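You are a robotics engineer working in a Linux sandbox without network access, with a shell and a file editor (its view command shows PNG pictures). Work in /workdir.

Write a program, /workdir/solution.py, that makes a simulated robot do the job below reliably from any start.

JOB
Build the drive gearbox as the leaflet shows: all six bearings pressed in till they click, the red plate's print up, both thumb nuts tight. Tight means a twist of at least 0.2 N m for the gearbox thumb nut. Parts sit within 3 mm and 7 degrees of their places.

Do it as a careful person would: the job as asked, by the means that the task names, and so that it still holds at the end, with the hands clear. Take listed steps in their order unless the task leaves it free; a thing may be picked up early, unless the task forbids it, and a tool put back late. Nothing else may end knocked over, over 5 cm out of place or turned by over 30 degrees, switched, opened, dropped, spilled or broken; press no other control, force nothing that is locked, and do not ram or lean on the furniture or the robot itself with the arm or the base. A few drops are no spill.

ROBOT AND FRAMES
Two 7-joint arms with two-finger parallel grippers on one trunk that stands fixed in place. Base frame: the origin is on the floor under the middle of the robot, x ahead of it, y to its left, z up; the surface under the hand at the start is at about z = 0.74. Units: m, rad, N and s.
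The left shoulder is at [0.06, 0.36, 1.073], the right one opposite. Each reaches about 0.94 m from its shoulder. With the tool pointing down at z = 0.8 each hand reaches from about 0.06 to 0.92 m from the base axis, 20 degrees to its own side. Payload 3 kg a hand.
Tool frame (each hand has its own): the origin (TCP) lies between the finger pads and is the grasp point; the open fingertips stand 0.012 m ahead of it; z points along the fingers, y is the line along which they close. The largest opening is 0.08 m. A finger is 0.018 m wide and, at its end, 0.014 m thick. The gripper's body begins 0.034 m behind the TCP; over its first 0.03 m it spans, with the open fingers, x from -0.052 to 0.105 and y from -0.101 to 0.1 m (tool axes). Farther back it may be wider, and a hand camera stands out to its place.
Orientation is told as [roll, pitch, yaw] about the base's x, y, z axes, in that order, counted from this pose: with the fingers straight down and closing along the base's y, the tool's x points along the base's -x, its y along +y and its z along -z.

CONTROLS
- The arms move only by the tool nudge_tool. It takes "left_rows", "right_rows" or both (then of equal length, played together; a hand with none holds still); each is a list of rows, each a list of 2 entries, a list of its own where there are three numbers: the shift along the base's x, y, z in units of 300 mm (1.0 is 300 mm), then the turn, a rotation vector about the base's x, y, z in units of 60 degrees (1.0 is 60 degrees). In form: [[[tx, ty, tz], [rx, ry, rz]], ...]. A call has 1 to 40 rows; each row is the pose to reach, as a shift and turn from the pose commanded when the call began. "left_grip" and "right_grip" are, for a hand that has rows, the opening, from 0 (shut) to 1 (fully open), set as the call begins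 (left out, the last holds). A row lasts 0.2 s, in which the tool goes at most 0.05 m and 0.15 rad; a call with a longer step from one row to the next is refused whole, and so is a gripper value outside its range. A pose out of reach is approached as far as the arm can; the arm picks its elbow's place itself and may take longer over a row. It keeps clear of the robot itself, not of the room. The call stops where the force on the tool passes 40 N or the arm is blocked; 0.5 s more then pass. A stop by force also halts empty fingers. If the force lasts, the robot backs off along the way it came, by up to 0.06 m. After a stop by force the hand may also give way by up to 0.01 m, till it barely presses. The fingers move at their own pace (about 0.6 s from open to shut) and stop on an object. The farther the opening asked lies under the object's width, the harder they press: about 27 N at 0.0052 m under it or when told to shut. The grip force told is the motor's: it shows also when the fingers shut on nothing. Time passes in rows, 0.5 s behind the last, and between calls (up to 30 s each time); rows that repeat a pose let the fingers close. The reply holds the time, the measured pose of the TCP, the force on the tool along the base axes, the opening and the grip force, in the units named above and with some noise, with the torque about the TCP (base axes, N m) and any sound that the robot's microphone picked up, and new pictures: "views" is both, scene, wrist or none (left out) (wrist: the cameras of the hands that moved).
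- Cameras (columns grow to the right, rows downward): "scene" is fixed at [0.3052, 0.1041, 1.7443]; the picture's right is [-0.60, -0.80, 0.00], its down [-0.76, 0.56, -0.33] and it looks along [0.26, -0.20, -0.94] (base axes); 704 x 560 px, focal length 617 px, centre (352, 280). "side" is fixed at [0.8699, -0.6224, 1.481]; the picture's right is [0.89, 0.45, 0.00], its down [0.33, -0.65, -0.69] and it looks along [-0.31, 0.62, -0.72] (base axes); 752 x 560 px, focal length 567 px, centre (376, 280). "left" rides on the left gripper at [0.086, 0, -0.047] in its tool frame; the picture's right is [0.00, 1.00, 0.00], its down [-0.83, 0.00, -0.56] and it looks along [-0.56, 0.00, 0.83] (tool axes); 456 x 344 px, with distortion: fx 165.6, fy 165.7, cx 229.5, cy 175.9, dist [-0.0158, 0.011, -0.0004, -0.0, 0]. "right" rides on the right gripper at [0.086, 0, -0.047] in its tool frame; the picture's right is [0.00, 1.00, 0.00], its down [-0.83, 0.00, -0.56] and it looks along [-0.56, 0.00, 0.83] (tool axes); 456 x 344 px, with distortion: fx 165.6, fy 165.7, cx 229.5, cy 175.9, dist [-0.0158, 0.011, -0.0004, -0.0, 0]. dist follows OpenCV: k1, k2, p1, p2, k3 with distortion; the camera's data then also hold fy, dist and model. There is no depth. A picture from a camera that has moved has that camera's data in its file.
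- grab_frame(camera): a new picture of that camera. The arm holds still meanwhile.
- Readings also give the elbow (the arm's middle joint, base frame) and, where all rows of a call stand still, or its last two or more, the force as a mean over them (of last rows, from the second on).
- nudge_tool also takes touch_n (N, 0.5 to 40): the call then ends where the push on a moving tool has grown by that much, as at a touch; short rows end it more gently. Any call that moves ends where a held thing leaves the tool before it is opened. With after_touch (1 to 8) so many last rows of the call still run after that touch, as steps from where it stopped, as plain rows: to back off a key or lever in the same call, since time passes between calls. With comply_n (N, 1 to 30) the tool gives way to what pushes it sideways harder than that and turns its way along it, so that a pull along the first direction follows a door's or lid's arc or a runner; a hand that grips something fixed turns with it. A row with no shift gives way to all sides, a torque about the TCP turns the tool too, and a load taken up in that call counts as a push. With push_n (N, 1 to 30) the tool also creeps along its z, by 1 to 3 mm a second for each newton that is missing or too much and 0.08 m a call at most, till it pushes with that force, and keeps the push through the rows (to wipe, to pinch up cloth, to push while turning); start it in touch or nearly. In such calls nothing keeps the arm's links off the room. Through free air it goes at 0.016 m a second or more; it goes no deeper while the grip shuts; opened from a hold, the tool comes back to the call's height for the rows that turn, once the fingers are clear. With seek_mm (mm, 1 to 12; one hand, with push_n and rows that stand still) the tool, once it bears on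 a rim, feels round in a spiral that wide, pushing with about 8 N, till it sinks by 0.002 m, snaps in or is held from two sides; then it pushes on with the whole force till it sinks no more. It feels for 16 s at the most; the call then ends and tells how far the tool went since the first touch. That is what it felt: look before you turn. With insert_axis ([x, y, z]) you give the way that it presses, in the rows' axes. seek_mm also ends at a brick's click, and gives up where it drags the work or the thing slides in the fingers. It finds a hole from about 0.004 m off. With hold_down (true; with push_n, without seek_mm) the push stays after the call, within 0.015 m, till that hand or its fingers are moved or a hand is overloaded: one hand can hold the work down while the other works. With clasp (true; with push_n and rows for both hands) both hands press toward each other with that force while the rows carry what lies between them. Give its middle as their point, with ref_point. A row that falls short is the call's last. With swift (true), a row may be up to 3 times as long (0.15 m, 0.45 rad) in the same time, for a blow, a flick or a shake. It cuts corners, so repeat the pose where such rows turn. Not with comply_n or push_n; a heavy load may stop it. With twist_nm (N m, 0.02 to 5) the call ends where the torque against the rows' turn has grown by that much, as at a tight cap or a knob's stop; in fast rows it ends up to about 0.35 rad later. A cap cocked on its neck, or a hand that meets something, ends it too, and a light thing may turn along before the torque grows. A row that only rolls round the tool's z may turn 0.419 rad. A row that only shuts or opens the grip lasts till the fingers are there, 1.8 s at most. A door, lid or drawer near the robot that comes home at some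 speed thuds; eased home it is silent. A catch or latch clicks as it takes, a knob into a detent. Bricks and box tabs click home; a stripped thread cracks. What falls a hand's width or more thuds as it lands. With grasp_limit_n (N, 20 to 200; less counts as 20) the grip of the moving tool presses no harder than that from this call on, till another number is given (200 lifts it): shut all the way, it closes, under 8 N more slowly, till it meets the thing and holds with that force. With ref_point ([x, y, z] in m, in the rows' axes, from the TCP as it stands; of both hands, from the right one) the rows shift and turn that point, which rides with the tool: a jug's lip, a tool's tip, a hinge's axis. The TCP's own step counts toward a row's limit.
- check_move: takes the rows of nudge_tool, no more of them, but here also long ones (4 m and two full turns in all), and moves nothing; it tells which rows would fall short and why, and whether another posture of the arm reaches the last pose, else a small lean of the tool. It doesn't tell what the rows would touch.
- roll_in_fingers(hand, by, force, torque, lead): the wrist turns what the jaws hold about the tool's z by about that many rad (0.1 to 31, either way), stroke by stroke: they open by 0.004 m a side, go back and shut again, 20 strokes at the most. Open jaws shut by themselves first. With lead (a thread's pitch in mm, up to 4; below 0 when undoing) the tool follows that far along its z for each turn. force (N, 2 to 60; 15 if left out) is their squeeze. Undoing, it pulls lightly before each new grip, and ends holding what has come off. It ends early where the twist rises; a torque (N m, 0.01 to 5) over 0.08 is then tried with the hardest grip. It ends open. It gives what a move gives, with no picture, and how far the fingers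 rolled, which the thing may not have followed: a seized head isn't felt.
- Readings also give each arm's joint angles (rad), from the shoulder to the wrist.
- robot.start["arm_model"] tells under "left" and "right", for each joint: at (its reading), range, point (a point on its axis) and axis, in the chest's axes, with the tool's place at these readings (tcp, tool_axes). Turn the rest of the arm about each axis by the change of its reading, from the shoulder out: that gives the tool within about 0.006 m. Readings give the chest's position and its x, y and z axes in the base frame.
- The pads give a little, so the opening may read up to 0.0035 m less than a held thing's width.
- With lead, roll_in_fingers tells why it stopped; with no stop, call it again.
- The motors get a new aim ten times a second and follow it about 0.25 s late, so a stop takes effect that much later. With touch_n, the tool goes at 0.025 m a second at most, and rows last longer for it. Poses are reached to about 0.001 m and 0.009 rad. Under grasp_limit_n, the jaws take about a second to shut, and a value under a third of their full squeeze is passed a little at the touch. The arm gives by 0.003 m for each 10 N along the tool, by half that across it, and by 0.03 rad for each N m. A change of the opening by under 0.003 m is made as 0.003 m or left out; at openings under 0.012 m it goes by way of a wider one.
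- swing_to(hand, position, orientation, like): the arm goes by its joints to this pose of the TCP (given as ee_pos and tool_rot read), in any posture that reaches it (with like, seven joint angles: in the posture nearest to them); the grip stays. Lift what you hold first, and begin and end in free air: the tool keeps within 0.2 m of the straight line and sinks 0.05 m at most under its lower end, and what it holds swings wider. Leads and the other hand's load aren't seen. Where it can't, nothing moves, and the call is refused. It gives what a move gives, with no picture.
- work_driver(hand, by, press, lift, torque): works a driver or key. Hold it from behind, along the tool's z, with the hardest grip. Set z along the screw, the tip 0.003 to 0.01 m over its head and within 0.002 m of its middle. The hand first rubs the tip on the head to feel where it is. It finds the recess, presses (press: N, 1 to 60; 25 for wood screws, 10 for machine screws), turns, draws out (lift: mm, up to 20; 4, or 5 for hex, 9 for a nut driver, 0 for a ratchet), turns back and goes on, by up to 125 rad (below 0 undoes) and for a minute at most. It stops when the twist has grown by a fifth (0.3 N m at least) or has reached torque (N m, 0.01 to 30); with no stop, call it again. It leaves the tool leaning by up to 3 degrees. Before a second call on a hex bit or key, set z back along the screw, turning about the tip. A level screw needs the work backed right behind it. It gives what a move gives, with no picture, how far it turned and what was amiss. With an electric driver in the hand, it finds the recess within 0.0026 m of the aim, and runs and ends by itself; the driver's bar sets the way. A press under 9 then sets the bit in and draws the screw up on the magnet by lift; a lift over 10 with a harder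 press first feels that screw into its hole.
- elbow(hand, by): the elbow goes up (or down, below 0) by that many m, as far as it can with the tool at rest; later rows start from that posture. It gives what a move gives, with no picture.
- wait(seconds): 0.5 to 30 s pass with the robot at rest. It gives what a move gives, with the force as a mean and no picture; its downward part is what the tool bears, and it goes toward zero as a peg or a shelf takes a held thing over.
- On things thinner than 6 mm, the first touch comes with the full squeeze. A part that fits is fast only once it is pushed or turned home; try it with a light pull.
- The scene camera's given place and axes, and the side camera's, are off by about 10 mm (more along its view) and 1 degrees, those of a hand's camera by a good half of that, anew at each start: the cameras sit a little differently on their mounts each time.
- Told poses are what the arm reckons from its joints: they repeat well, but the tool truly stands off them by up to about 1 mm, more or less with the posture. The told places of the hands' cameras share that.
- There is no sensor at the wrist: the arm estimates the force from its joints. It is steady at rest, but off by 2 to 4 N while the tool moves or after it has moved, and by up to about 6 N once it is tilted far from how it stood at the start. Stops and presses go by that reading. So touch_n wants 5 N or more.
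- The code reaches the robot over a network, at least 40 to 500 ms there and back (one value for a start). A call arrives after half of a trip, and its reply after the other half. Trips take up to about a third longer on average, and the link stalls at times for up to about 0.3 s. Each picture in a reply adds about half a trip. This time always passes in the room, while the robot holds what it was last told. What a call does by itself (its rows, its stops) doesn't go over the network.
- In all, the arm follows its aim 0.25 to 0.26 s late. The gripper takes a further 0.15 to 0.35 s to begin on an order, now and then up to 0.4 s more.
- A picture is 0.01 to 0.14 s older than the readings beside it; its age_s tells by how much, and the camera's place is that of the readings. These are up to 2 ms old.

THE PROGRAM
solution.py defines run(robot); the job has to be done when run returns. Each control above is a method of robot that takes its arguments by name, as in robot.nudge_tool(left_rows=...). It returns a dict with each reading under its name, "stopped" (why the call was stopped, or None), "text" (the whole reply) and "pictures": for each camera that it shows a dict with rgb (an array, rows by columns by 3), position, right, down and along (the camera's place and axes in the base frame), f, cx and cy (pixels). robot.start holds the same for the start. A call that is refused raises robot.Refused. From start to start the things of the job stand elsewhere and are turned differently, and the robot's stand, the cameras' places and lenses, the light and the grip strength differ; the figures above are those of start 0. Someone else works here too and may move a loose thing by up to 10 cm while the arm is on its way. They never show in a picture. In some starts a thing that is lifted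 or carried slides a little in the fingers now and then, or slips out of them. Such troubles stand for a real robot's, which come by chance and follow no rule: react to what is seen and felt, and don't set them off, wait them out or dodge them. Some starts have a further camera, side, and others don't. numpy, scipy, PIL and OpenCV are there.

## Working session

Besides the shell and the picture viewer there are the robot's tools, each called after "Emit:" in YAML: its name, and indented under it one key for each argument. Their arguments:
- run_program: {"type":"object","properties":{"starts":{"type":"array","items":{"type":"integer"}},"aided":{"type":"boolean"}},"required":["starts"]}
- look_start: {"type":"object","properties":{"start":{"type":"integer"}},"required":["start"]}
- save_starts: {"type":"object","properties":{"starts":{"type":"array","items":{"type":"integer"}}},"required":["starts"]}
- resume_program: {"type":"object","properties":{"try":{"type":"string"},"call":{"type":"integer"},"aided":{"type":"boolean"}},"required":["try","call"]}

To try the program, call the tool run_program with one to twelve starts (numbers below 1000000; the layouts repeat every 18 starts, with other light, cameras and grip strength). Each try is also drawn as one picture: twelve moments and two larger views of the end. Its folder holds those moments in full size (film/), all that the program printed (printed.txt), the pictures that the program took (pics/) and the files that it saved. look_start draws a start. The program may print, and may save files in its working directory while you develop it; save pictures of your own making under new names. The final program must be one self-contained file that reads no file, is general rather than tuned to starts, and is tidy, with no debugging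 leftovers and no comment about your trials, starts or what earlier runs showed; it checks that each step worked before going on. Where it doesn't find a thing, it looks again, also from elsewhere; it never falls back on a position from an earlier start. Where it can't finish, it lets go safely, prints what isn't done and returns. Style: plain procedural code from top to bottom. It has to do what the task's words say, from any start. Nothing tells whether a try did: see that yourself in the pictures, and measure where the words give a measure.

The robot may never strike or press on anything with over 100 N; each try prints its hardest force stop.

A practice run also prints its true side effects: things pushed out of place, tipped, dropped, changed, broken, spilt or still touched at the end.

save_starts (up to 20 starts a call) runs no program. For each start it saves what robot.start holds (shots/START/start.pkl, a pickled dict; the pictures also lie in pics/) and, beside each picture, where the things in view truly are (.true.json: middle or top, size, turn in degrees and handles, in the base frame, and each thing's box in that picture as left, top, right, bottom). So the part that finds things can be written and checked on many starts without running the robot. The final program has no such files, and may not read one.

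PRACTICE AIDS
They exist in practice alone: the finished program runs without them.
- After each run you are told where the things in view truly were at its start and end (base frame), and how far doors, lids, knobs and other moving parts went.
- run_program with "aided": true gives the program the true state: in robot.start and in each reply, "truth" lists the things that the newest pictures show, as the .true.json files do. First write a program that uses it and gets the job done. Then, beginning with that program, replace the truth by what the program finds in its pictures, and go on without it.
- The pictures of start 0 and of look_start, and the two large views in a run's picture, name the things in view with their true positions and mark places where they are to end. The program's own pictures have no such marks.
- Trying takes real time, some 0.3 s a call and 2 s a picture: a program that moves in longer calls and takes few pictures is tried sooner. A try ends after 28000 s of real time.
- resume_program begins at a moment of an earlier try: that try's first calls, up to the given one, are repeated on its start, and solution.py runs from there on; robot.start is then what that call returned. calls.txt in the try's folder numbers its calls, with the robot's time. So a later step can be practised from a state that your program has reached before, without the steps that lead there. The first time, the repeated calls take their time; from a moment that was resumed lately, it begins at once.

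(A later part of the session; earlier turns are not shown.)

View /workdir/v/m0.png

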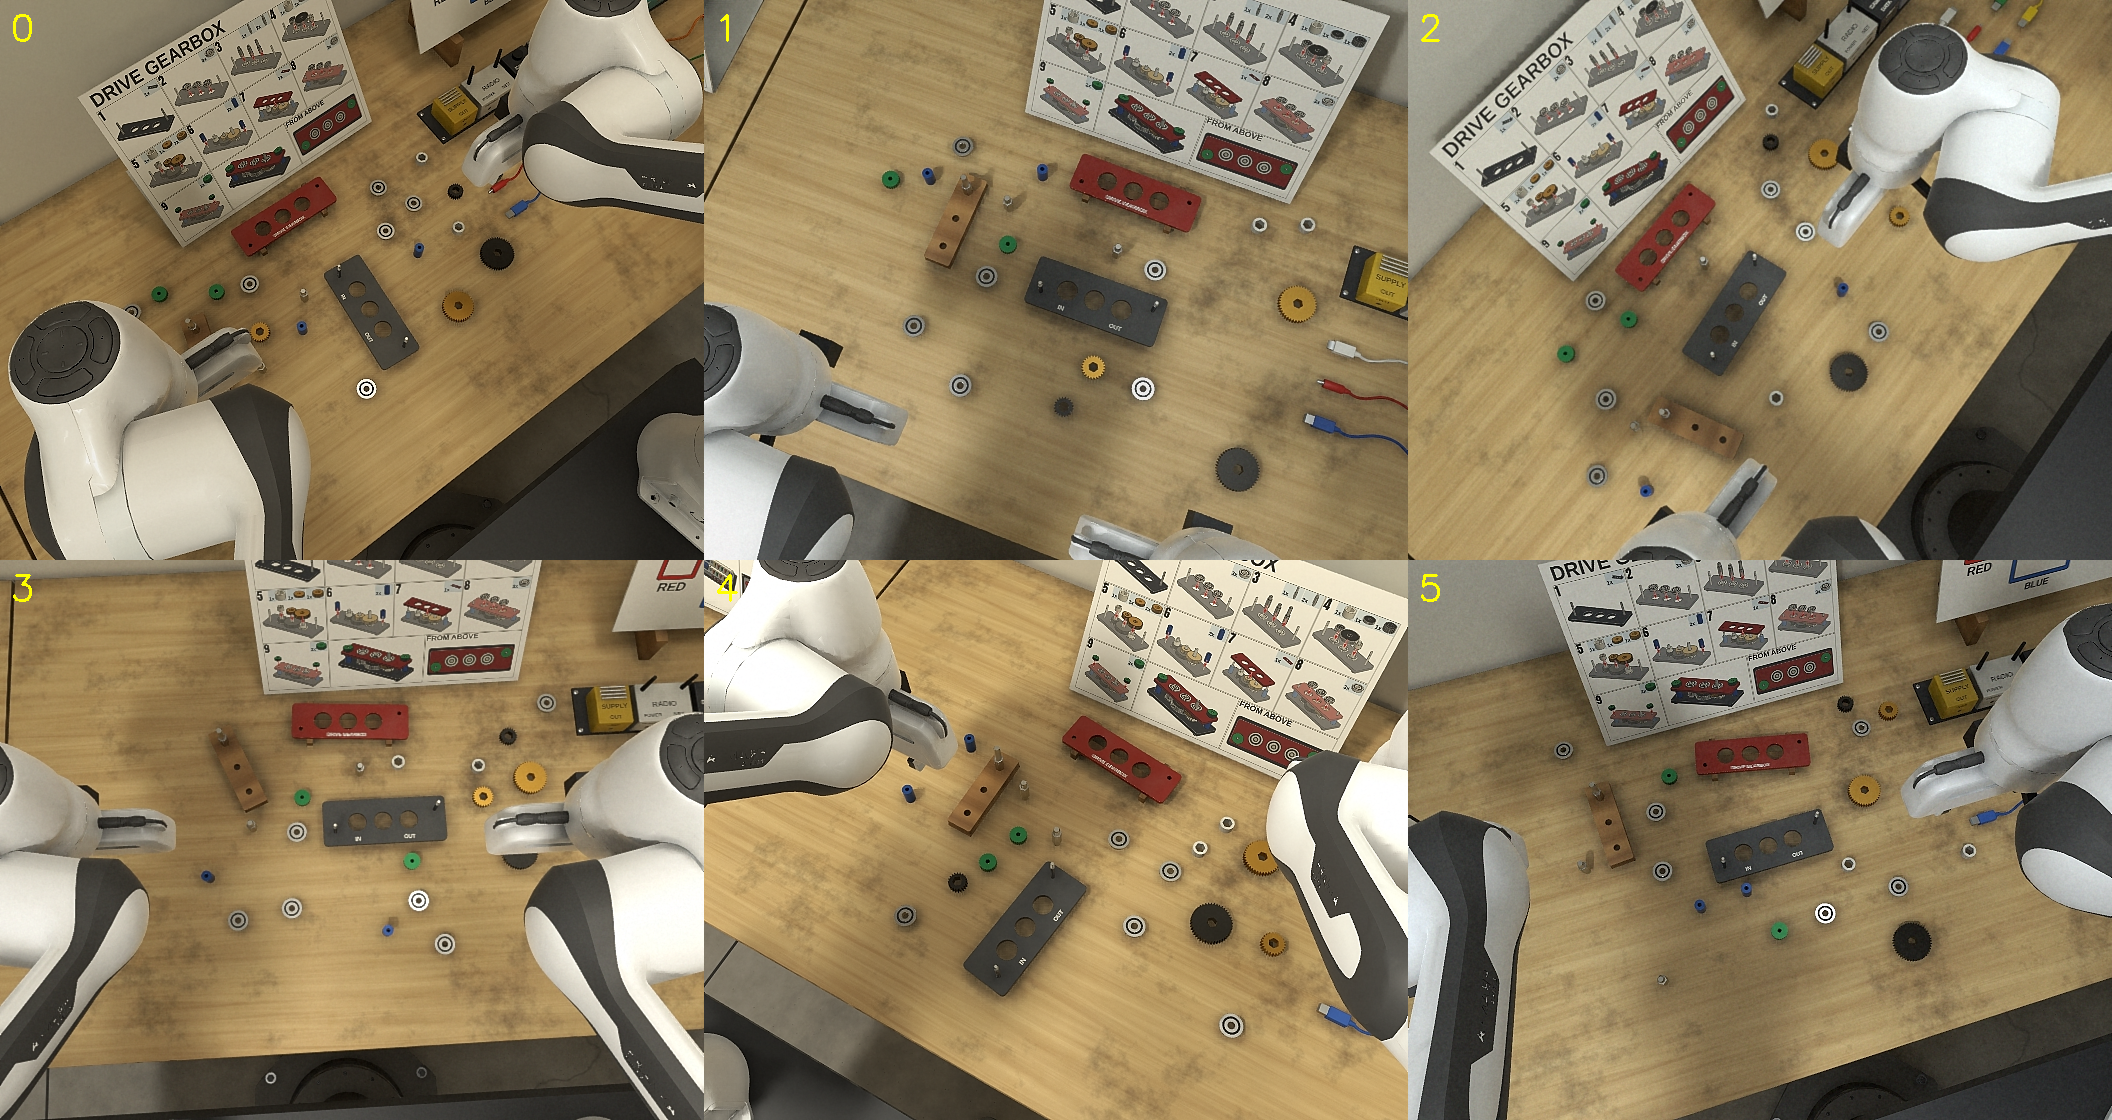

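View /workdir/v/m1.png

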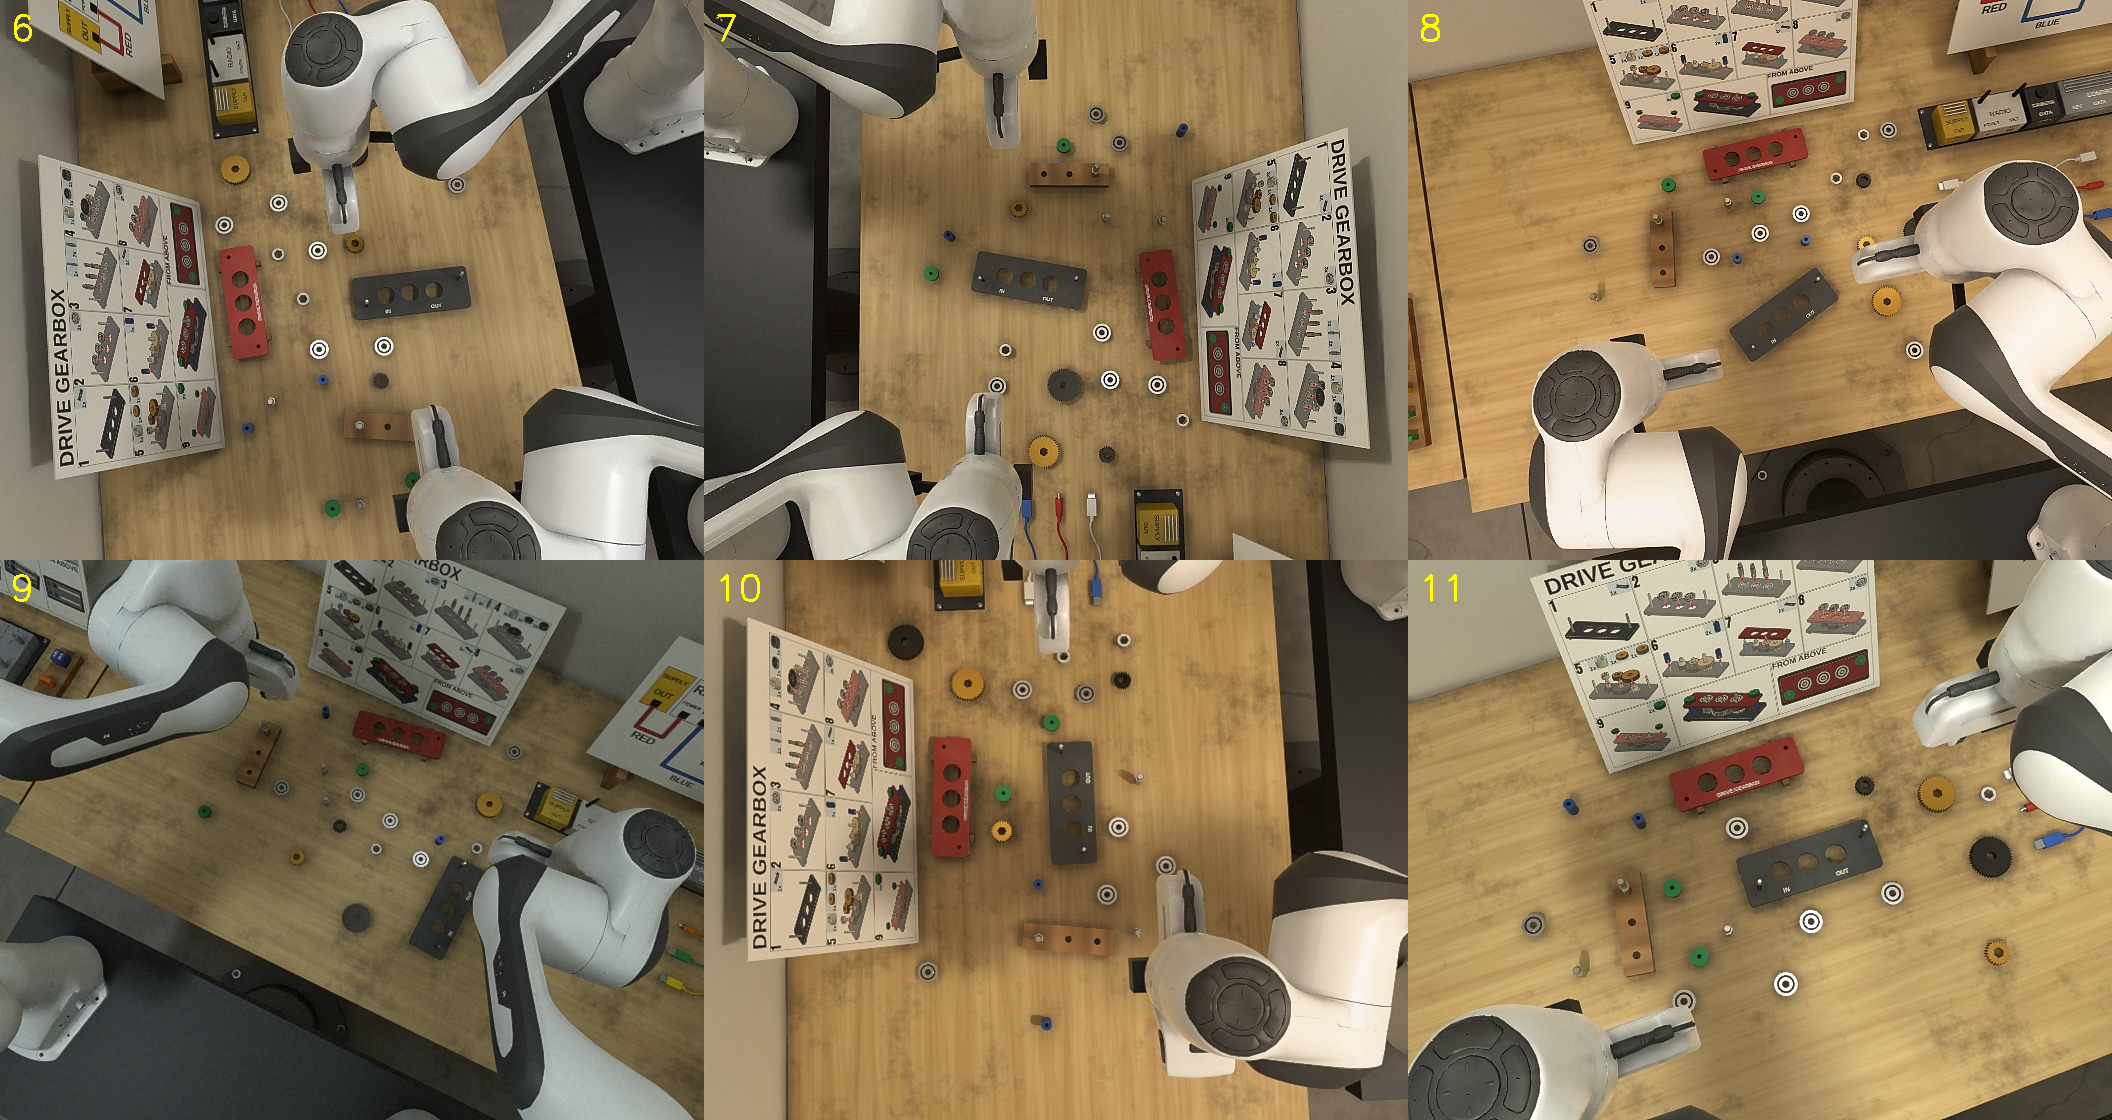

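View /workdir/v/m2.png

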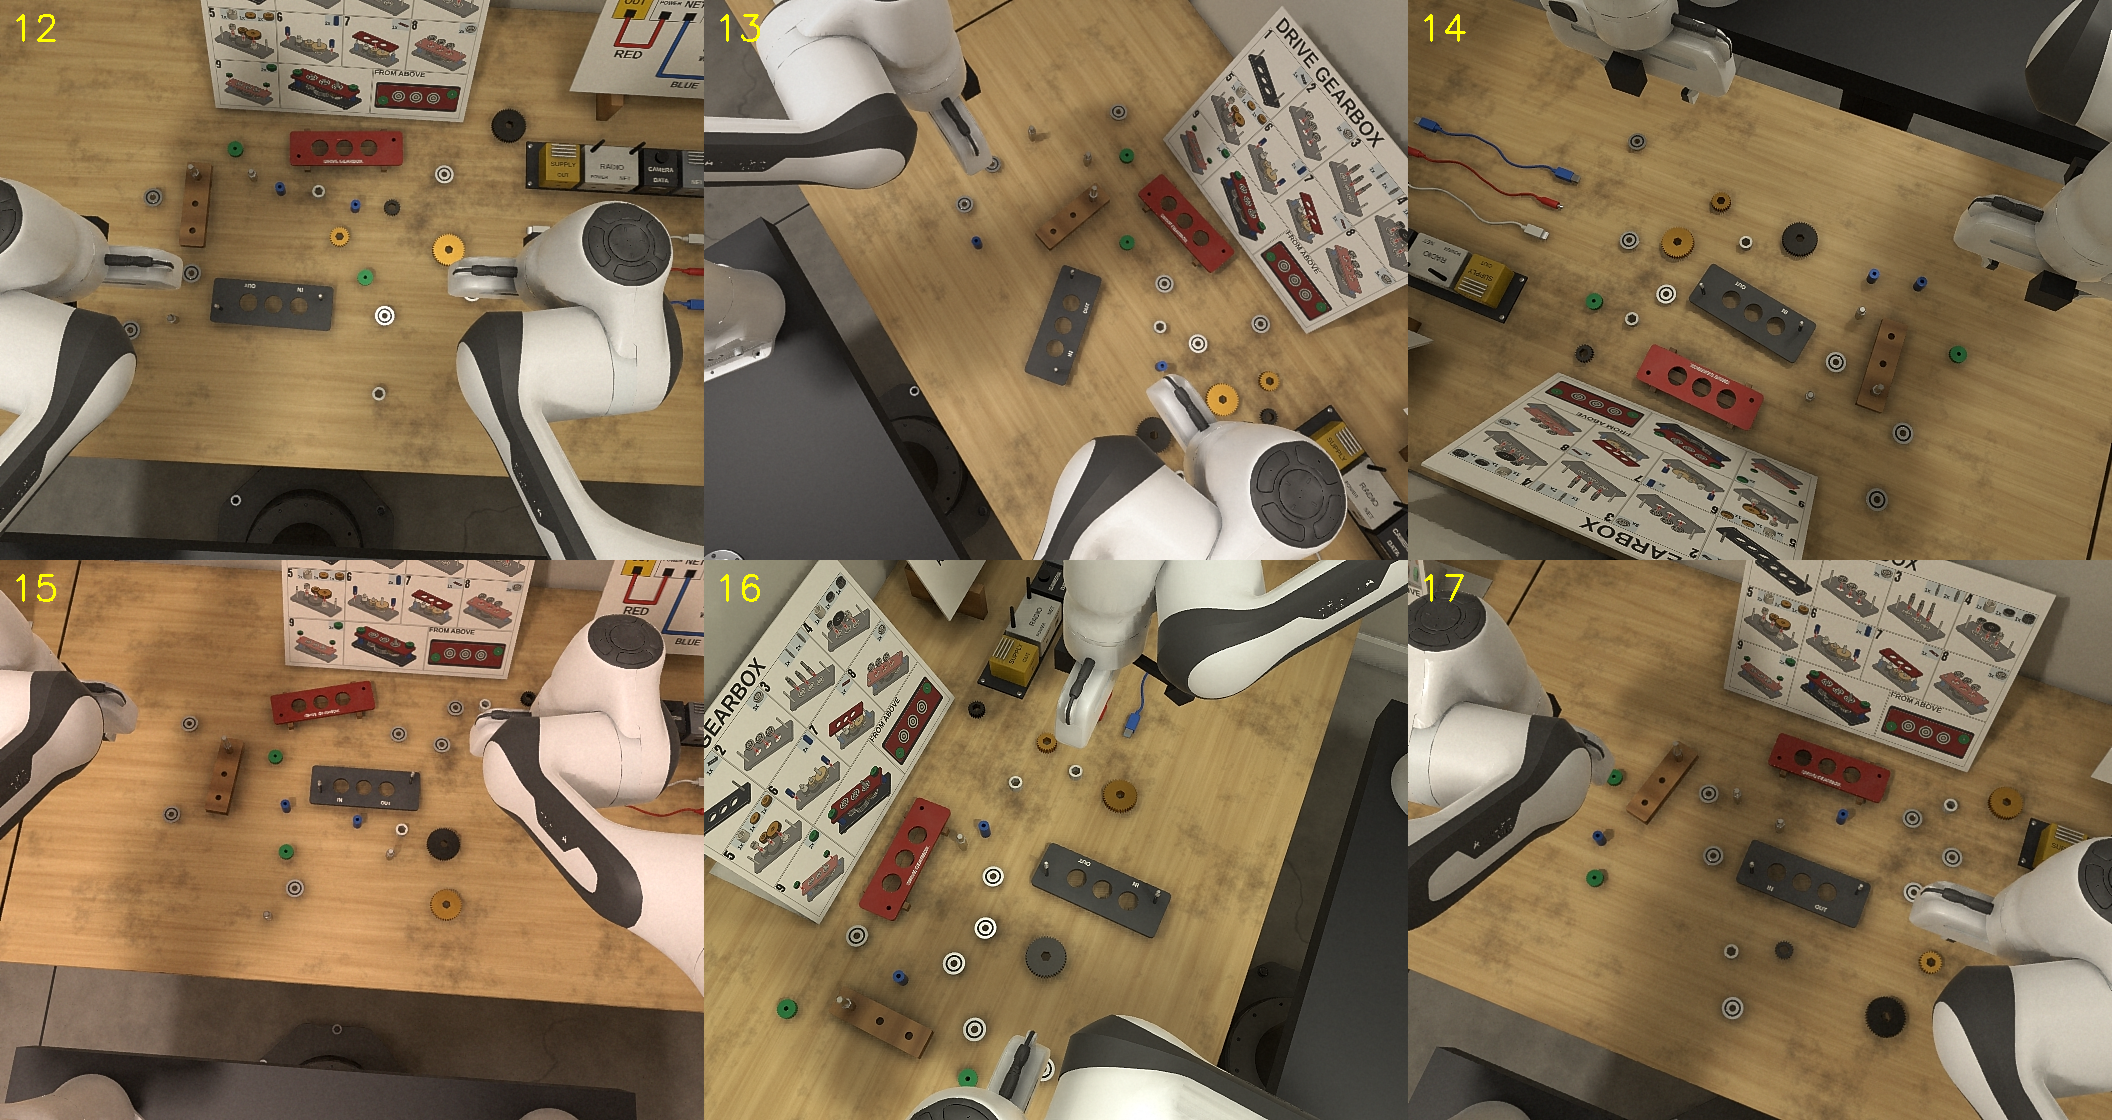

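```bash
cd /workdir; python3 -c "
import json,glob,numpy as np,collections
P=collections.defaultdict(list)
for s in range(18):
    T={}
    for f in glob.glob(f'shots/{s}/pics/*.true.json'):
        j=json.load(open(f))
        for t in j['things']:
            T[(t['name'],tuple(t['centre']))]=t
    c=collections.Counter(k[0] for k in T)
    print(s,len(T),[ (t['centre'][:2],t['yaw']) for k,t in T.items() if k[0] in('gearbox base',)],[ (t['centre'][:2],t['yaw']) for k,t in T.items() if k[0] in('front plate',)], c['gearbox bearing'])
    for k,t in T.items(): P[k[0]].append(t)
for n,l in P.items():
    a=np.array([t['centre'] for t in l]); print(n,len(l),a.min(0),a.max(0),set(tuple(t['size']) for t in l),set(tuple(t['foot_top_z']) for t in l), set(k for t in l for k in t)-{'name','centre','size','yaw','tilt','foot_top_z','box'})
"
python3 -c "
import pickle,cv2,numpy as np
d=pickle.load(open('shots/1/start.pkl','rb'))
im=d['pictures']['scene']['rgb'][:,:,::-1]
cv2.imwrite('v/a.png',cv2.resize(im[0:210,320:690],None,fx=4,fy=4,interpolation=cv2.INTER_CUBIC))
d=pickle.load(open('shots/17/start.pkl','rb'))
im=d['pictures']['scene']['rgb'][:,:,::-1]
cv2.imwrite('v/b.png',cv2.resize(im[0:220,310:660],None,fx=4,fy=4,interpolation=cv2.INTER_CUBIC))
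"
```

```text
0 16 [([0.534, -0.107], 175.0)] [([0.76, -0.086], -90.0)] 3
1 16 [([0.69, 0.115], -90.0)] [([0.862, 0.115], -92.0)] 3
2 16 [([0.652, 0.049], -84.0)] [([0.815, 0.023], -89.0)] 3
3 16 [([0.59, -0.085], -90.0)] [([0.755, -0.04], -94.0)] 3
4 16 [([0.45, 0.088], -9.0)] [([0.751, 0.09], -99.0)] 3
5 16 [([0.59, 0.065], -90.0)] [([0.747, 0.046], -102.0)] 3
6 16 [([0.499, -0.078], 178.0)] [([0.779, -0.105], -89.0)] 3
7 16 [([0.546, 0.052], -11.0)] [([0.776, 0.005], -84.0)] 3
8 16 [([0.522, 0.066], -66.0)] [([0.82, 0.057], -88.0)] 3
9 16 [([0.483, -0.242], -3.0)] [([0.764, -0.013], -81.0)] 3
10 16 [([0.59, 0.015], -90.0)] [([0.778, -0.001], -93.0)] 3
11 16 [([0.617, 0.0], -92.0)] [([0.773, 0.053], -91.0)] 3
12 16 [([0.55, 0.052], 88.0)] [([0.816, -0.055], -87.0)] 3
13 16 [([0.503, 0.042], 37.0)] [([0.776, 0.073], -83.0)] 3
14 16 [([0.644, -0.054], -100.0)] [([0.78, -0.084], -94.0)] 3
15 16 [([0.64, -0.035], -90.0)] [([0.799, 0.054], -76.0)] 3
16 16 [([0.478, -0.003], -2.0)] [([0.76, 0.064], -90.0)] 3
17 16 [([0.57, 0.089], -91.0)] [([0.76, 0.114], -90.0)] 3
gearbox base 18 [ 0.45  -0.242  0.771] [0.69  0.115 0.771] {(0.194, 0.072, 0.063)} {(0.74, 0.803)} set()
front plate 18 [ 0.747 -0.105  0.757] [0.862 0.115 0.757] {(0.188, 0.058, 0.006)} {(0.754, 0.76)} set()
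short gear shaft 36 [ 0.397 -0.085  0.764] [0.779 0.385 0.764] {(0.015, 0.013, 0.048)} {(0.74, 0.788)} set()
long gear shaft 18 [0.618 0.123 0.78 ] [0.779 0.346 0.78 ] {(0.015, 0.013, 0.066)} {(0.747, 0.813)} set()
small black gear 18 [ 0.462 -0.364  0.746] [0.841 0.207 0.746] {(0.025, 0.025, 0.012)} {(0.74, 0.752)} set()
large black gear 18 [ 0.382 -0.347  0.746] [0.875 0.119 0.746] {(0.055, 0.055, 0.012)} {(0.74, 0.752)} set()
small bronze gear 18 [ 0.416 -0.288  0.746] [0.762 0.181 0.746] {(0.03, 0.03, 0.012)} {(0.74, 0.752)} set()
large bronze gear 18 [ 0.44  -0.343  0.746] [ 0.807 -0.111  0.746] {(0.05, 0.05, 0.012)} {(0.74, 0.752)} set()
white spacer 36 [ 0.416 -0.355  0.747] [0.903 0.153 0.747] {(0.021, 0.021, 0.014)} {(0.74, 0.753)} set()
blue standoff 36 [ 0.407 -0.237  0.755] [0.846 0.41  0.755] {(0.016, 0.016, 0.029)} {(0.74, 0.769)} set()
gearbox bearing 54 [ 0.361 -0.288  0.745] [0.85  0.384 0.745] {(0.032, 0.032, 0.009)} {(0.74, 0.749)} set()
```

View /workdir/v/a.png

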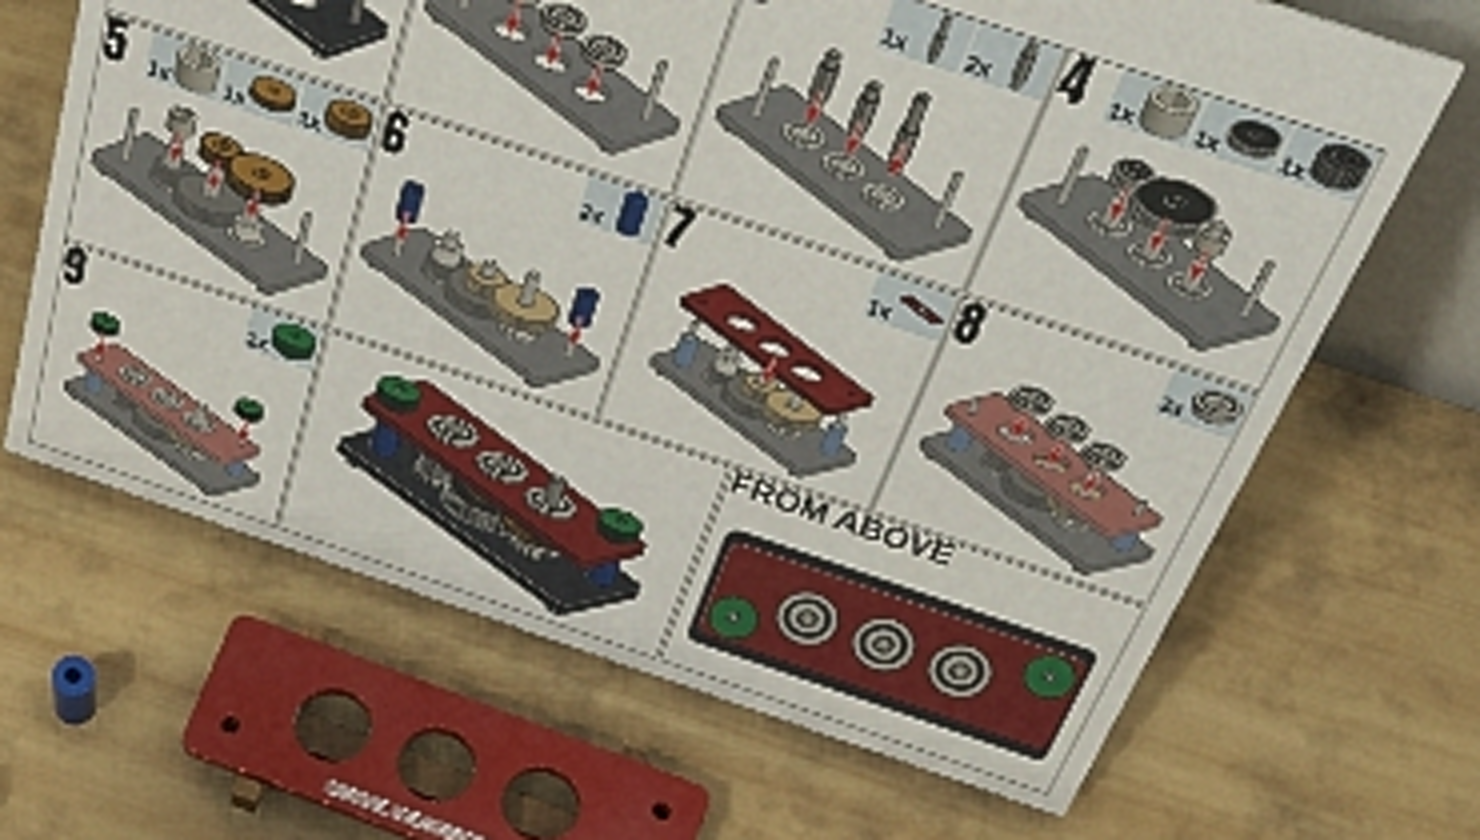

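Emit:
look_start:
  start: 3

```text
time: 0.0
left_ee_pos: [0.5199, 0.2709, 1.006]
left_tool_rot: [0.0, 0.002, 0.002]
left_contact_force: [0.0, 0.0, 0.0]
left_wrist_torque: [0.0, 0.0, 0.0]
left_grip_width: 0.08
left_gripper_force: 0.1
left_joint angles: [0.101, -0.152, 0.089, 2.423, 0.017, 0.871, 0.178]
left_elbow: [0.0919, 0.3491, 1.3981]
right_ee_pos: [0.4854, -0.2561, 1.0855]
right_tool_rot: [0.0, 0.0, 0.0]
right_contact_force: [0.0, 0.0, 0.0]
right_wrist_torque: [0.0, 0.0, 0.0]
right_grip_width: 0.08
right_gripper_force: 0.0
right_joint angles: [0.108, -0.346, 0.12, 2.398, 0.047, 1.087, 0.201]
right_elbow: [0.0291, -0.3529, 1.398]
chest position: [0.0001, -0.0001, 1.0729]
chest axes: [[1.0, 0.0004, 0.0], [-0.0004, 1.0, 0.0], [0.0, 0.0, 1.0]]
pictures: runs/002_start3/pics/000_scene.png, runs/002_start3/pics/000_right.png, runs/002_start3/pics/000_left.png, runs/002_start3/pics/000_side.png
```

View /workdir/runs/002_start3/pics/000_scene.png

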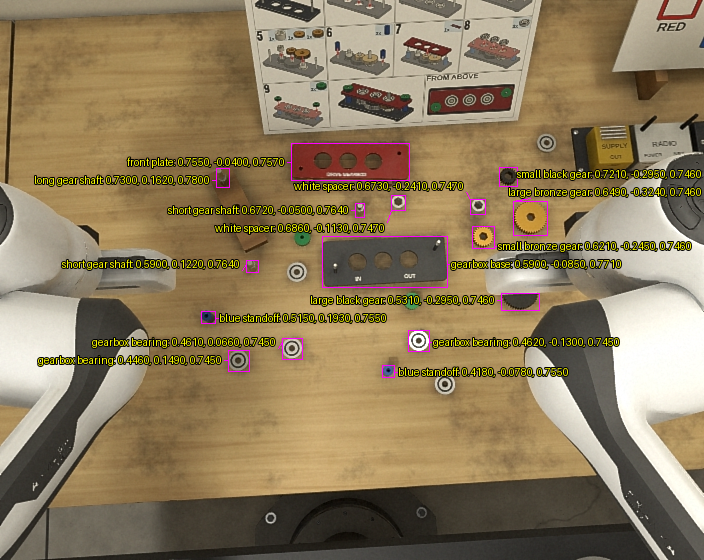

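```bash
cd /workdir; ls -R runs; python3 -c "
import pickle,cv2,numpy as np
d=pickle.load(open('shots/3/start.pkl','rb'))
a=d['pictures']['left']['rgb'][:,:,::-1];b=d['pictures']['right']['rgb'][:,:,::-1]
cv2.imwrite('v/a.png',cv2.resize(np.hstack([a,b]),None,fx=2,fy=2,interpolation=cv2.INTER_CUBIC))
"
```

```text
runs:
002_start3

runs/002_start3:
pics

runs/002_start3/pics:
000_left.json
000_left.png
000_right.json
000_right.png
000_scene.json
000_scene.png
000_side.json
000_side.png
```

View /workdir/v/a.png

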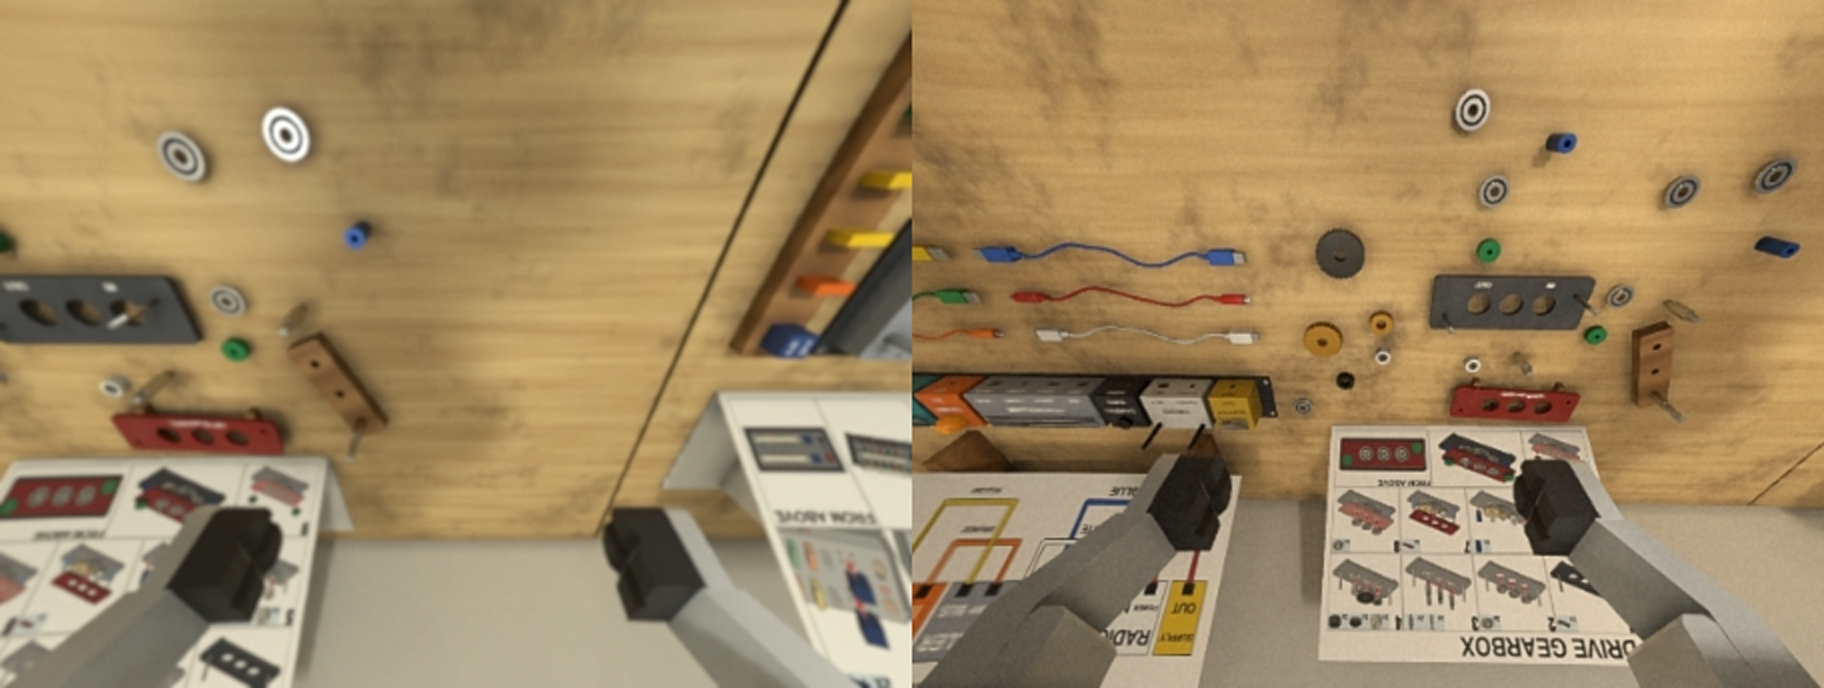

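```bash
mkdir -p /workdir/dev; cd /workdir; cat > dev/xlib.py <<'EOF'
import numpy as np, cv2, pickle, time
from scipy.spatial.transform import Rotation as Rot
R0 = np.diag([-1., 1., -1.])
class S: robot=None; last=None; log=[]
def note(r, tag=''):
    S.last = {**(S.last or {}), **{k:v for k,v in r.items() if k!='pictures'}}
    return r
def pose(h):
    return np.array(S.last[h+'_ee_pos']), Rot.from_euler('xyz', S.last[h+'_tool_rot']).as_matrix()
def Rz(a): return Rot.from_euler('z', a).as_matrix()
def rows_to(h, p, R, v=0.04, w=0.13, hold=0):
    p0, Rc = pose(h)
    d = np.array(p)-p0; rv = Rot.from_matrix(R@Rc.T).as_rotvec()
    n = max(1, int(np.ceil(max(np.linalg.norm(d)/v, np.linalg.norm(rv)/w))))
    rows=[[list(d*(i+1)/n/0.3), list(rv*(i+1)/n/(np.pi/3))] for i in range(n)]
    return rows+[rows[-1]]*hold
def short(r,h):
    extra=[l for l in r['text'].split('\n') if not l.startswith(('left_','right_','chest','time:'))]
    return f"t={r['time']} p={r[h+'_ee_pos']} r={r[h+'_tool_rot']} F={r[h+'_contact_force']} T={r[h+'_wrist_torque']} w={r[h+'_grip_width']} g={r[h+'_gripper_force']} stop={r['stopped']} {extra}"
def go(h, p, yaw=None, R=None, grip=None, v=0.04, hold=0, say=True, **kw):
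    if R is None: R = Rz(yaw) if yaw is not None else pose(h)[1]
    a = {h+'_rows': rows_to(h,p,R,v=v,hold=hold)}
    if grip is not None: a[h+'_grip']=grip/0.08
    r = note(S.robot.nudge_tool(**a, **kw))
    if say: print('go',h,np.round(p,4),kw,'->',short(r,h))
    return r
def rel(h, d=(0,0,0), rv=(0,0,0), n=1, grip=None, hold=0, **kw):
    rows=[[list(np.array(d)*(i+1)/n/0.3), list(np.array(rv)*(i+1)/n/(np.pi/3))] for i in range(n)]
    a={h+'_rows':rows+[rows[-1]]*hold}
    if grip is not None: a[h+'_grip']=grip/0.08
    r = note(S.robot.nudge_tool(**a, **kw))
    print('rel',h,np.round(d,4),np.round(rv,3),grip,kw,'->',short(r,h))
    return r
def snap(cam, tag):
    r = note(S.robot.grab_frame(camera=cam))
    S.log.append(dict(tag=tag, cam=cam, pic=r['pictures'][cam], read=dict(S.last)))
    pickle.dump(S.log, open('log.pkl','wb'))
    return r
def begin(robot):
    S.robot=robot; S.last=None; S.log=[]; note(robot.start)
EOF
cat > dev/e1.py <<'EOF'
def run(robot):
    begin(robot)
    print(robot.start.keys()); print(robot.start.get('truth'))
    t0=time.time()
    go('left',[0.40,0.45,1.0],0)
    r=go('right',[0.59,-0.085,0.90],0); print(r['text']); print(r.keys())
    r=snap('right','base'); print(r['text']); print(r.keys()); print(r.get('truth'))
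    print(time.time()-t0)
    for y in (0,-0.8,0.8,1.57,2.4,3.0):
        c=np.array([0.59,-0.085,0.83])+Rz(y)@np.array([0.04,0,0])
        go('right',c,y); snap('right','base')
    go('right',[0.6,-0.2,0.86],1.5)
    for p in ([0.649,-0.324],[0.621,-0.245],[0.721,-0.295],[0.531,-0.295],[0.673,-0.241],[0.462,-0.13],[0.418,-0.078]):
        go('right',[p[0]+0.04,p[1],0.85],0); go('right',[p[0]+0.04,p[1],0.79],0); snap('right','part'); go('right',[p[0]+0.04,p[1],0.85],0)
    go('right',[0.4,-0.45,1.0],0)
    snap('scene','clear')
    for p in ([0.59,0.122],[0.73,0.162],[0.672,-0.05]):
        go('left',[p[0],p[1],0.87],0); go('left',[p[0]+0.01,p[1],0.835],0); snap('left','part')
    print(time.time()-t0)
EOF
cat dev/xlib.py dev/e1.py > solution.py
```

```text
(no output)
```

Emit:
run_program:
  starts: [3]
  aided: true

```text
start 3: the program ran to its end; ended at 60 s after 55 calls; force stops 0; side effects: none; picture: runs/003_start3/film.png
truly, at the start (base frame, m): gearbox base middle [0.59, -0.085, 0.771], turned -90.0 degrees; front plate middle [0.755, -0.04, 0.757], turned -94.0 degrees; short gear shaft middle [0.59, 0.122, 0.764], turned -134.0 degrees; short gear shaft middle [0.672, -0.05, 0.764], turned 160.0 degrees; long gear shaft middle [0.73, 0.162, 0.78], turned -66.0 degrees; small black gear middle [0.721, -0.295, 0.746], turned -5.0 degrees; large black gear middle [0.531, -0.295, 0.746], turned -68.0 degrees; small bronze gear middle [0.621, -0.245, 0.746], turned 12.0 degrees; large bronze gear middle [0.649, -0.324, 0.746], turned 134.0 degrees; white spacer middle [0.673, -0.241, 0.747], turned -142.0 degrees; white spacer middle [0.686, -0.113, 0.747], turned 61.0 degrees; blue standoff middle [0.418, -0.078, 0.755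], turned 73.0 degrees; blue standoff middle [0.515, 0.193, 0.755], turned 18.0 degrees; gearbox bearing middle [0.461, 0.066, 0.745], turned -145.0 degrees; gearbox bearing middle [0.462, -0.13, 0.745], turned -44.0 degrees; gearbox bearing middle [0.446, 0.149, 0.745], turned 152.0 degrees
truly, at the end (base frame, m): gearbox base middle [0.59, -0.085, 0.771], turned -90.0 degrees; front plate middle [0.755, -0.04, 0.757], turned -94.0 degrees; short gear shaft middle [0.59, 0.122, 0.764], turned -134.0 degrees; short gear shaft middle [0.672, -0.05, 0.764], turned 160.0 degrees; long gear shaft middle [0.73, 0.162, 0.78], turned -66.0 degrees; small black gear middle [0.721, -0.295, 0.746], turned -5.0 degrees; large black gear middle [0.531, -0.295, 0.746], turned -68.0 degrees; small bronze gear middle [0.621, -0.245, 0.746], turned 12.0 degrees; large bronze gear middle [0.649, -0.324, 0.746], turned 134.0 degrees; white spacer middle [0.673, -0.241, 0.747], turned -142.0 degrees; white spacer middle [0.686, -0.113, 0.747], turned 61.0 degrees; blue standoff middle [0.418, -0.078, 0.755], turned 73.0 degrees; blue standoff middle [0.515, 0.193, 0.755], turned 18.0 degrees; gearbox bearing middle [0.461, 0.066, 0.745], turned -145.0 degrees; gearbox bearing middle [0.462, -0.13, 0.745], turned -44.0 degrees; gearbox bearing middle [0.446, 0.149, 0.745], turned 152.0 degrees
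2 -0.13   0.85 ] {} -> t=43.9 p=[0.502, -0.1298, 0.8491] r=[-0.001, 0.0, -0.003] F=[-0.9, -1.1, -1.6] T=[0.11, -0.33, 0.09] w=0.08 g=0.0 stop=None ["right joints allow a turn about the tool's z of: [1.571, -4.887]"]
go right [ 0.458 -0.078  0.85 ] {} -> t=45.0 p=[0.4584, -0.0782, 0.8502] r=[-0.003, 0.0, 0.005] F=[-0.3, -0.1, -1.6] T=[-0.15, -0.35, 0.21] w=0.08 g=0.1 stop=None ["right joints allow a turn about the tool's z of: [1.396, -4.887]"]
go right [ 0.458 -0.078  0.79 ] {} -> t=46.0 p=[0.4575, -0.077, 0.7902] r=[0.007, 0.002, -0.004] F=[-1.8, 1.7, -2.4] T=[-0.3, -0.48, 0.33] w=0.08 g=0.0 stop=None ["right joints allow a turn about the tool's z of: [2.269, -5.061]"]
go right [ 0.458 -0.078  0.85 ] {} -> t=47.2 p=[0.4579, -0.0788, 0.8495] r=[0.0, 0.0, 0.005] F=[-0.1, 2.1, -0.3] T=[-0.22, -0.11, 0.18] w=0.08 g=0.0 stop=None ["right joints allow a turn about the tool's z of: [1.396, -4.887]"]
go right [ 0.4  -0.45  1.  ] {} -> t=50.0 p=[0.4006, -0.4492, 1.0003] r=[0.0, -0.005, 0.0] F=[1.2, 0.3, -2.9] T=[0.11, 0.03, 0.21] w=0.08 g=0.1 stop=None ["right joints allow a turn about the tool's z of: [3.142, -4.189]"]
go left [0.59  0.122 0.87 ] {} -> t=53.0 p=[0.5891, 0.1216, 0.8695] r=[0.002, 0.003, 0.002] F=[-0.4, 0.4, 1.8] T=[-0.03, -0.04, 0.1] w=0.08 g=0.1 stop=None ["left joints allow a turn about the tool's z of: [4.712, -2.269]"]
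go left [0.6   0.122 0.835] {} -> t=53.8 p=[0.6012, 0.1225, 0.8359] r=[-0.002, -0.002, -0.007] F=[-1.1, -0.5, 1.1] T=[0.06, 0.05, 0.01] w=0.08 g=0.1 stop=None ["left joints allow a turn about the tool's z of: [4.712, -2.269]"]
go left [0.73  0.162 0.87 ] {} -> t=55.4 p=[0.7294, 0.1623, 0.8693] r=[-0.002, 0.001, -0.001] F=[0.6, -0.7, 2.0] T=[-0.11, 0.01, 0.03] w=0.08 g=0.0 stop=None ["left joints allow a turn about the tool's z of: [4.363, -2.094]"]
go left [0.74  0.162 0.835] {} -> t=56.4 p=[0.74, 0.1617, 0.8348] r=[0.0, 0.0, -0.001] F=[-0.9, -0.8, 2.2] T=[0.18, -0.11, 0.07] w=0.08 g=0.1 stop=None ["left joints allow a turn about the tool's z of: [4.363, -2.094]"]
go left [ 0.672 -0.05   0.87 ] {} -> t=58.4 p=[0.6724, -0.0496, 0.8704] r=[0.004, -0.003, 0.003] F=[0.1, 2.3, 1.9] T=[-0.34, 0.01, 0.08] w=0.08 g=0.0 stop=None ["left joints allow a turn about the tool's z of: [4.712, -1.745]"]
go left [ 0.682 -0.05   0.835] {} -> t=59.4 p=[0.6816, -0.0499, 0.8349] r=[0.0, -0.002, 0.002] F=[-1.4, 1.5, 0.5] T=[-0.09, -0.08, 0.0] w=0.08 g=0.1 stop=None ["left joints allow a turn about the tool's z of: [4.538, -1.745]"]
71.06626582145691
```

```bash
cd /workdir; ls runs/003_start3 runs/003_start3/*/ | head -70 | tr '\n' ' '; head -c 5500 runs/003_start3/printed.txt | cut -c1-700; head -5 runs/003_start3/calls.txt | cut -c1-200
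cat > dev/mont.py <<'EOF'
import sys,pickle,cv2,numpy as np,glob
def mont(ims,cols,scale=1):
    ims=[cv2.resize(i,None,fx=scale,fy=scale,interpolation=cv2.INTER_CUBIC) if scale!=1 else i for i in ims]
    h=max(i.shape[0] for i in ims); w=max(i.shape[1] for i in ims)
    ims=[cv2.copyMakeBorder(i,0,h-i.shape[0],0,w-i.shape[1],0) for i in ims]
    while len(ims)%cols: ims.append(np.zeros_like(ims[0]))
    return np.vstack([np.hstack(ims[i:i+cols]) for i in range(0,len(ims),cols)])
def load(run):
    return pickle.load(open(glob.glob(f'/workdir/runs/{run}*/**/log.pkl',recursive=True)[0],'rb'))
EOF
python3 -c "
import sys; sys.path.insert(0,'dev')
from mont import *
L=load('003')
cv2.imwrite('v/a.png',mont([l['pic']['rgb'][:,:,::-1] for l in L[1:5]],2,2))
cv2.imwrite('v/b.png',mont([l['pic']['rgb'][10:170,150:310,::-1] for l in L[7:14]]+[l['pic']['rgb'][40:200,150:310,::-1] for l in L[15:]],5,2.5))
"
```

```text
runs/003_start3: calls.txt film film.png log.pkl pics printed.txt solution.py  runs/003_start3/film/: 00_0s.png 01_5s.png 02_11s.png 03_17s.png 04_23s.png 05_29s.png 06_40s.png 07_45s.png 08_50s.png 09_50s.png 10_55s.png 11_60s.png  runs/003_start3/pics/: 000_left.json 000_left.png 000_right.json 000_right.png 000_scene.json 000_scene.png 000_side.json 000_side.png 003_right.json 003_right.png 006_right.json 006_right.png 008_right.json 008_right.png 011_right.json 011_right.png 013_right.json 013_right.png 015_right.json 015_right.png 018_right.json 018_right.png 023_right.json 023_right.png 027_right.json 027_right.png 032_right.json 032_right.png 037_right.json 037_right.png 041_right.json 041_right.png 046_right.json 046_right.png 051_right.json 051_right.png 055_scene.json 055_scene.png 058_left.json 058_left.png 062_left.json 062_left.png 065_left.json 065_left.png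 dict_keys(['stopped', 'text', 'time', 'left_ee_pos', 'left_tool_rot', 'left_contact_force', 'left_wrist_torque', 'left_grip_width', 'left_gripper_force', 'left_joint angles', 'left_elbow', 'right_ee_pos', 'right_tool_rot', 'right_contact_force', 'right_wrist_torque', 'right_grip_width', 'right_gripper_force', 'right_joint angles', 'right_elbow', 'chest position', 'chest axes', 'truth', 'pictures', 'arm_model'])
[{'name': 'gearbox base', 'centre': [0.59, -0.085, 0.771], 'size': [0.194, 0.072, 0.063], 'yaw': -90.0, 'tilt': 0, 'foot_top_z': [0.74, 0.803]}, {'name': 'front plate', 'centre': [0.755, -0.04, 0.757], 'size': [0.188, 0.058, 0.006], 'yaw': -94.0, 'tilt': 0, 'foot_top_z': [0.754, 0.76]}, {'name': 'short gear shaft', 'centre': [0.59, 0.122, 0.764], 'size': [0.015, 0.013, 0.048], 'yaw': -134.0, 'tilt': 0, 'foot_top_z': [0.74, 0.788]}, {'name': 'short gear shaft', 'centre': [0.672, -0.05, 0.764], 'size': [0.015, 0.013, 0.048], 'yaw': 160.0, 'tilt': 0, 'foot_top_z': [0.74, 0.788]}, {'name': 'long gear shaft', 'centre': [0.73, 0.162, 0.78], 'size': [0.015, 0.013, 0.066], 'yaw': -66.0, 'tilt': 0, '
go left [0.4  0.45 1.  ] {} -> t=1.8 p=[0.3999, 0.4499, 1.0002] r=[-0.004, -0.002, 0.0] F=[-1.1, 0.8, 0.4] T=[-0.06, -0.17, 0.06] w=0.08 g=0.1 stop=None ["left joints allow a turn about the tool's z of: [4.189, -3.142]"]
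go right [ 0.59  -0.085  0.9  ] {} -> t=3.9 p=[0.5895, -0.0848, 0.8999] r=[-0.002, 0.002, 0.0] F=[-1.0, 2.0, -0.8] T=[-0.2, -0.48, 0.18] w=0.08 g=0.1 stop=None ["right joints allow a turn about the tool's z of: [2.269, -4.712]"]
time: 3.9
left_ee_pos: [0.4001, 0.4494, 1.0004]
left_tool_rot: [0.0, 0.0, 0.002]
left_contact_force: [-1.5, -0.1, 2.5]
left_wrist_torque: [-0.08, -0.05, 0.08]
left_grip_width: 0.08
left_gripper_force: 0.0
left_joint angles: [-0.103, -0.524, -0.162, 2.779, -0.105, 0.885, -0.176]
left_elbow: [-0.0281, 0.3639, 1.3868]
right_ee_pos: [0.5895, -0.0848, 0.8999]
right_tool_rot: [-0.002, 0.002, 0.0]
right_contact_force: [-1.0, 2.0, -0.8]
right_wrist_torque: [-0.2, -0.48, 0.18]
right_grip_width: 0.08
right_gripper_force: 0.1
right_joint angles: [0.253, 0.382, 0.234, 2.037, -0.131, 0.742, 0.567]
right_elbow: [0.2409, -0.2929, 1.3361]
right joints allow a turn about the tool's z of: [2.269, -4.712]
chest position: [-0.0001, -0.0001, 1.0729]
chest axes: [[1.0, 0.0, 0.0002], [0.0, 1.0, 0.0], [-0.0002, 0.0, 1.0]]
dict_keys(['stopped', 'text', 'time', 'left_ee_pos', 'left_tool_rot', 'left_contact_force', 'left_wrist_torque', 'left_grip_width', 'left_gripper_force', 'left_joint angles', 'left_elbow', 'right_ee_pos', 'right_tool_rot', 'right_contact_force', 'right_wrist_torque', 'right_grip_width', 'right_gripper_force', 'right_joint angles', 'right_elbow', "right joints allow a turn about the tool's z of", 'chest position', 'chest axes', 'truth', 'pictures'])
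taken
dict_keys(['stopped', 'text', 'taken', 'truth', 'pictures'])
[{'name': 'gearbox base', 'centre': [0.59, -0.085, 0.771], 'size': [0.194, 0.072, 0.063], 'yaw': -90.0, 'tilt': 0, 'foot_top_z': [0.74, 0.803]}, {'name': 'front plate', 'centre': [0.755, -0.04, 0.757], 'size': [0.188, 0.058, 0.006], 'yaw': -94.0, 'tilt': 0, 'foot_top_z': [0.754, 0.76]}, {'name': 'short gear shaft', 'centre': [0.59, 0.122, 0.764], 'size': [0.015, 0.013, 0.048], 'yaw': -134.0, 'tilt': 0, 'foot_top_z': [0.74, 0.788]}, {'name': 'short gear shaft', 'centre': [0.672, -0.05, 0.764], 'size': [0.015, 0.013, 0.048], 'yaw': 160.0, 'tilt': 0, 'foot_top_z': [0.74, 0.788]}, {'name': 'long gear shaft', 'centre': [0.73, 0.162, 0.78], 'size': [0.015, 0.013, 0.066], 'yaw': -66.0, 'tilt': 0, '
1 1.8 s nudge_tool
2 3.9 s nudge_tool
3 4.0 s grab_frame
4 5.2 s nudge_tool
5 5.4 s grab_frame
```

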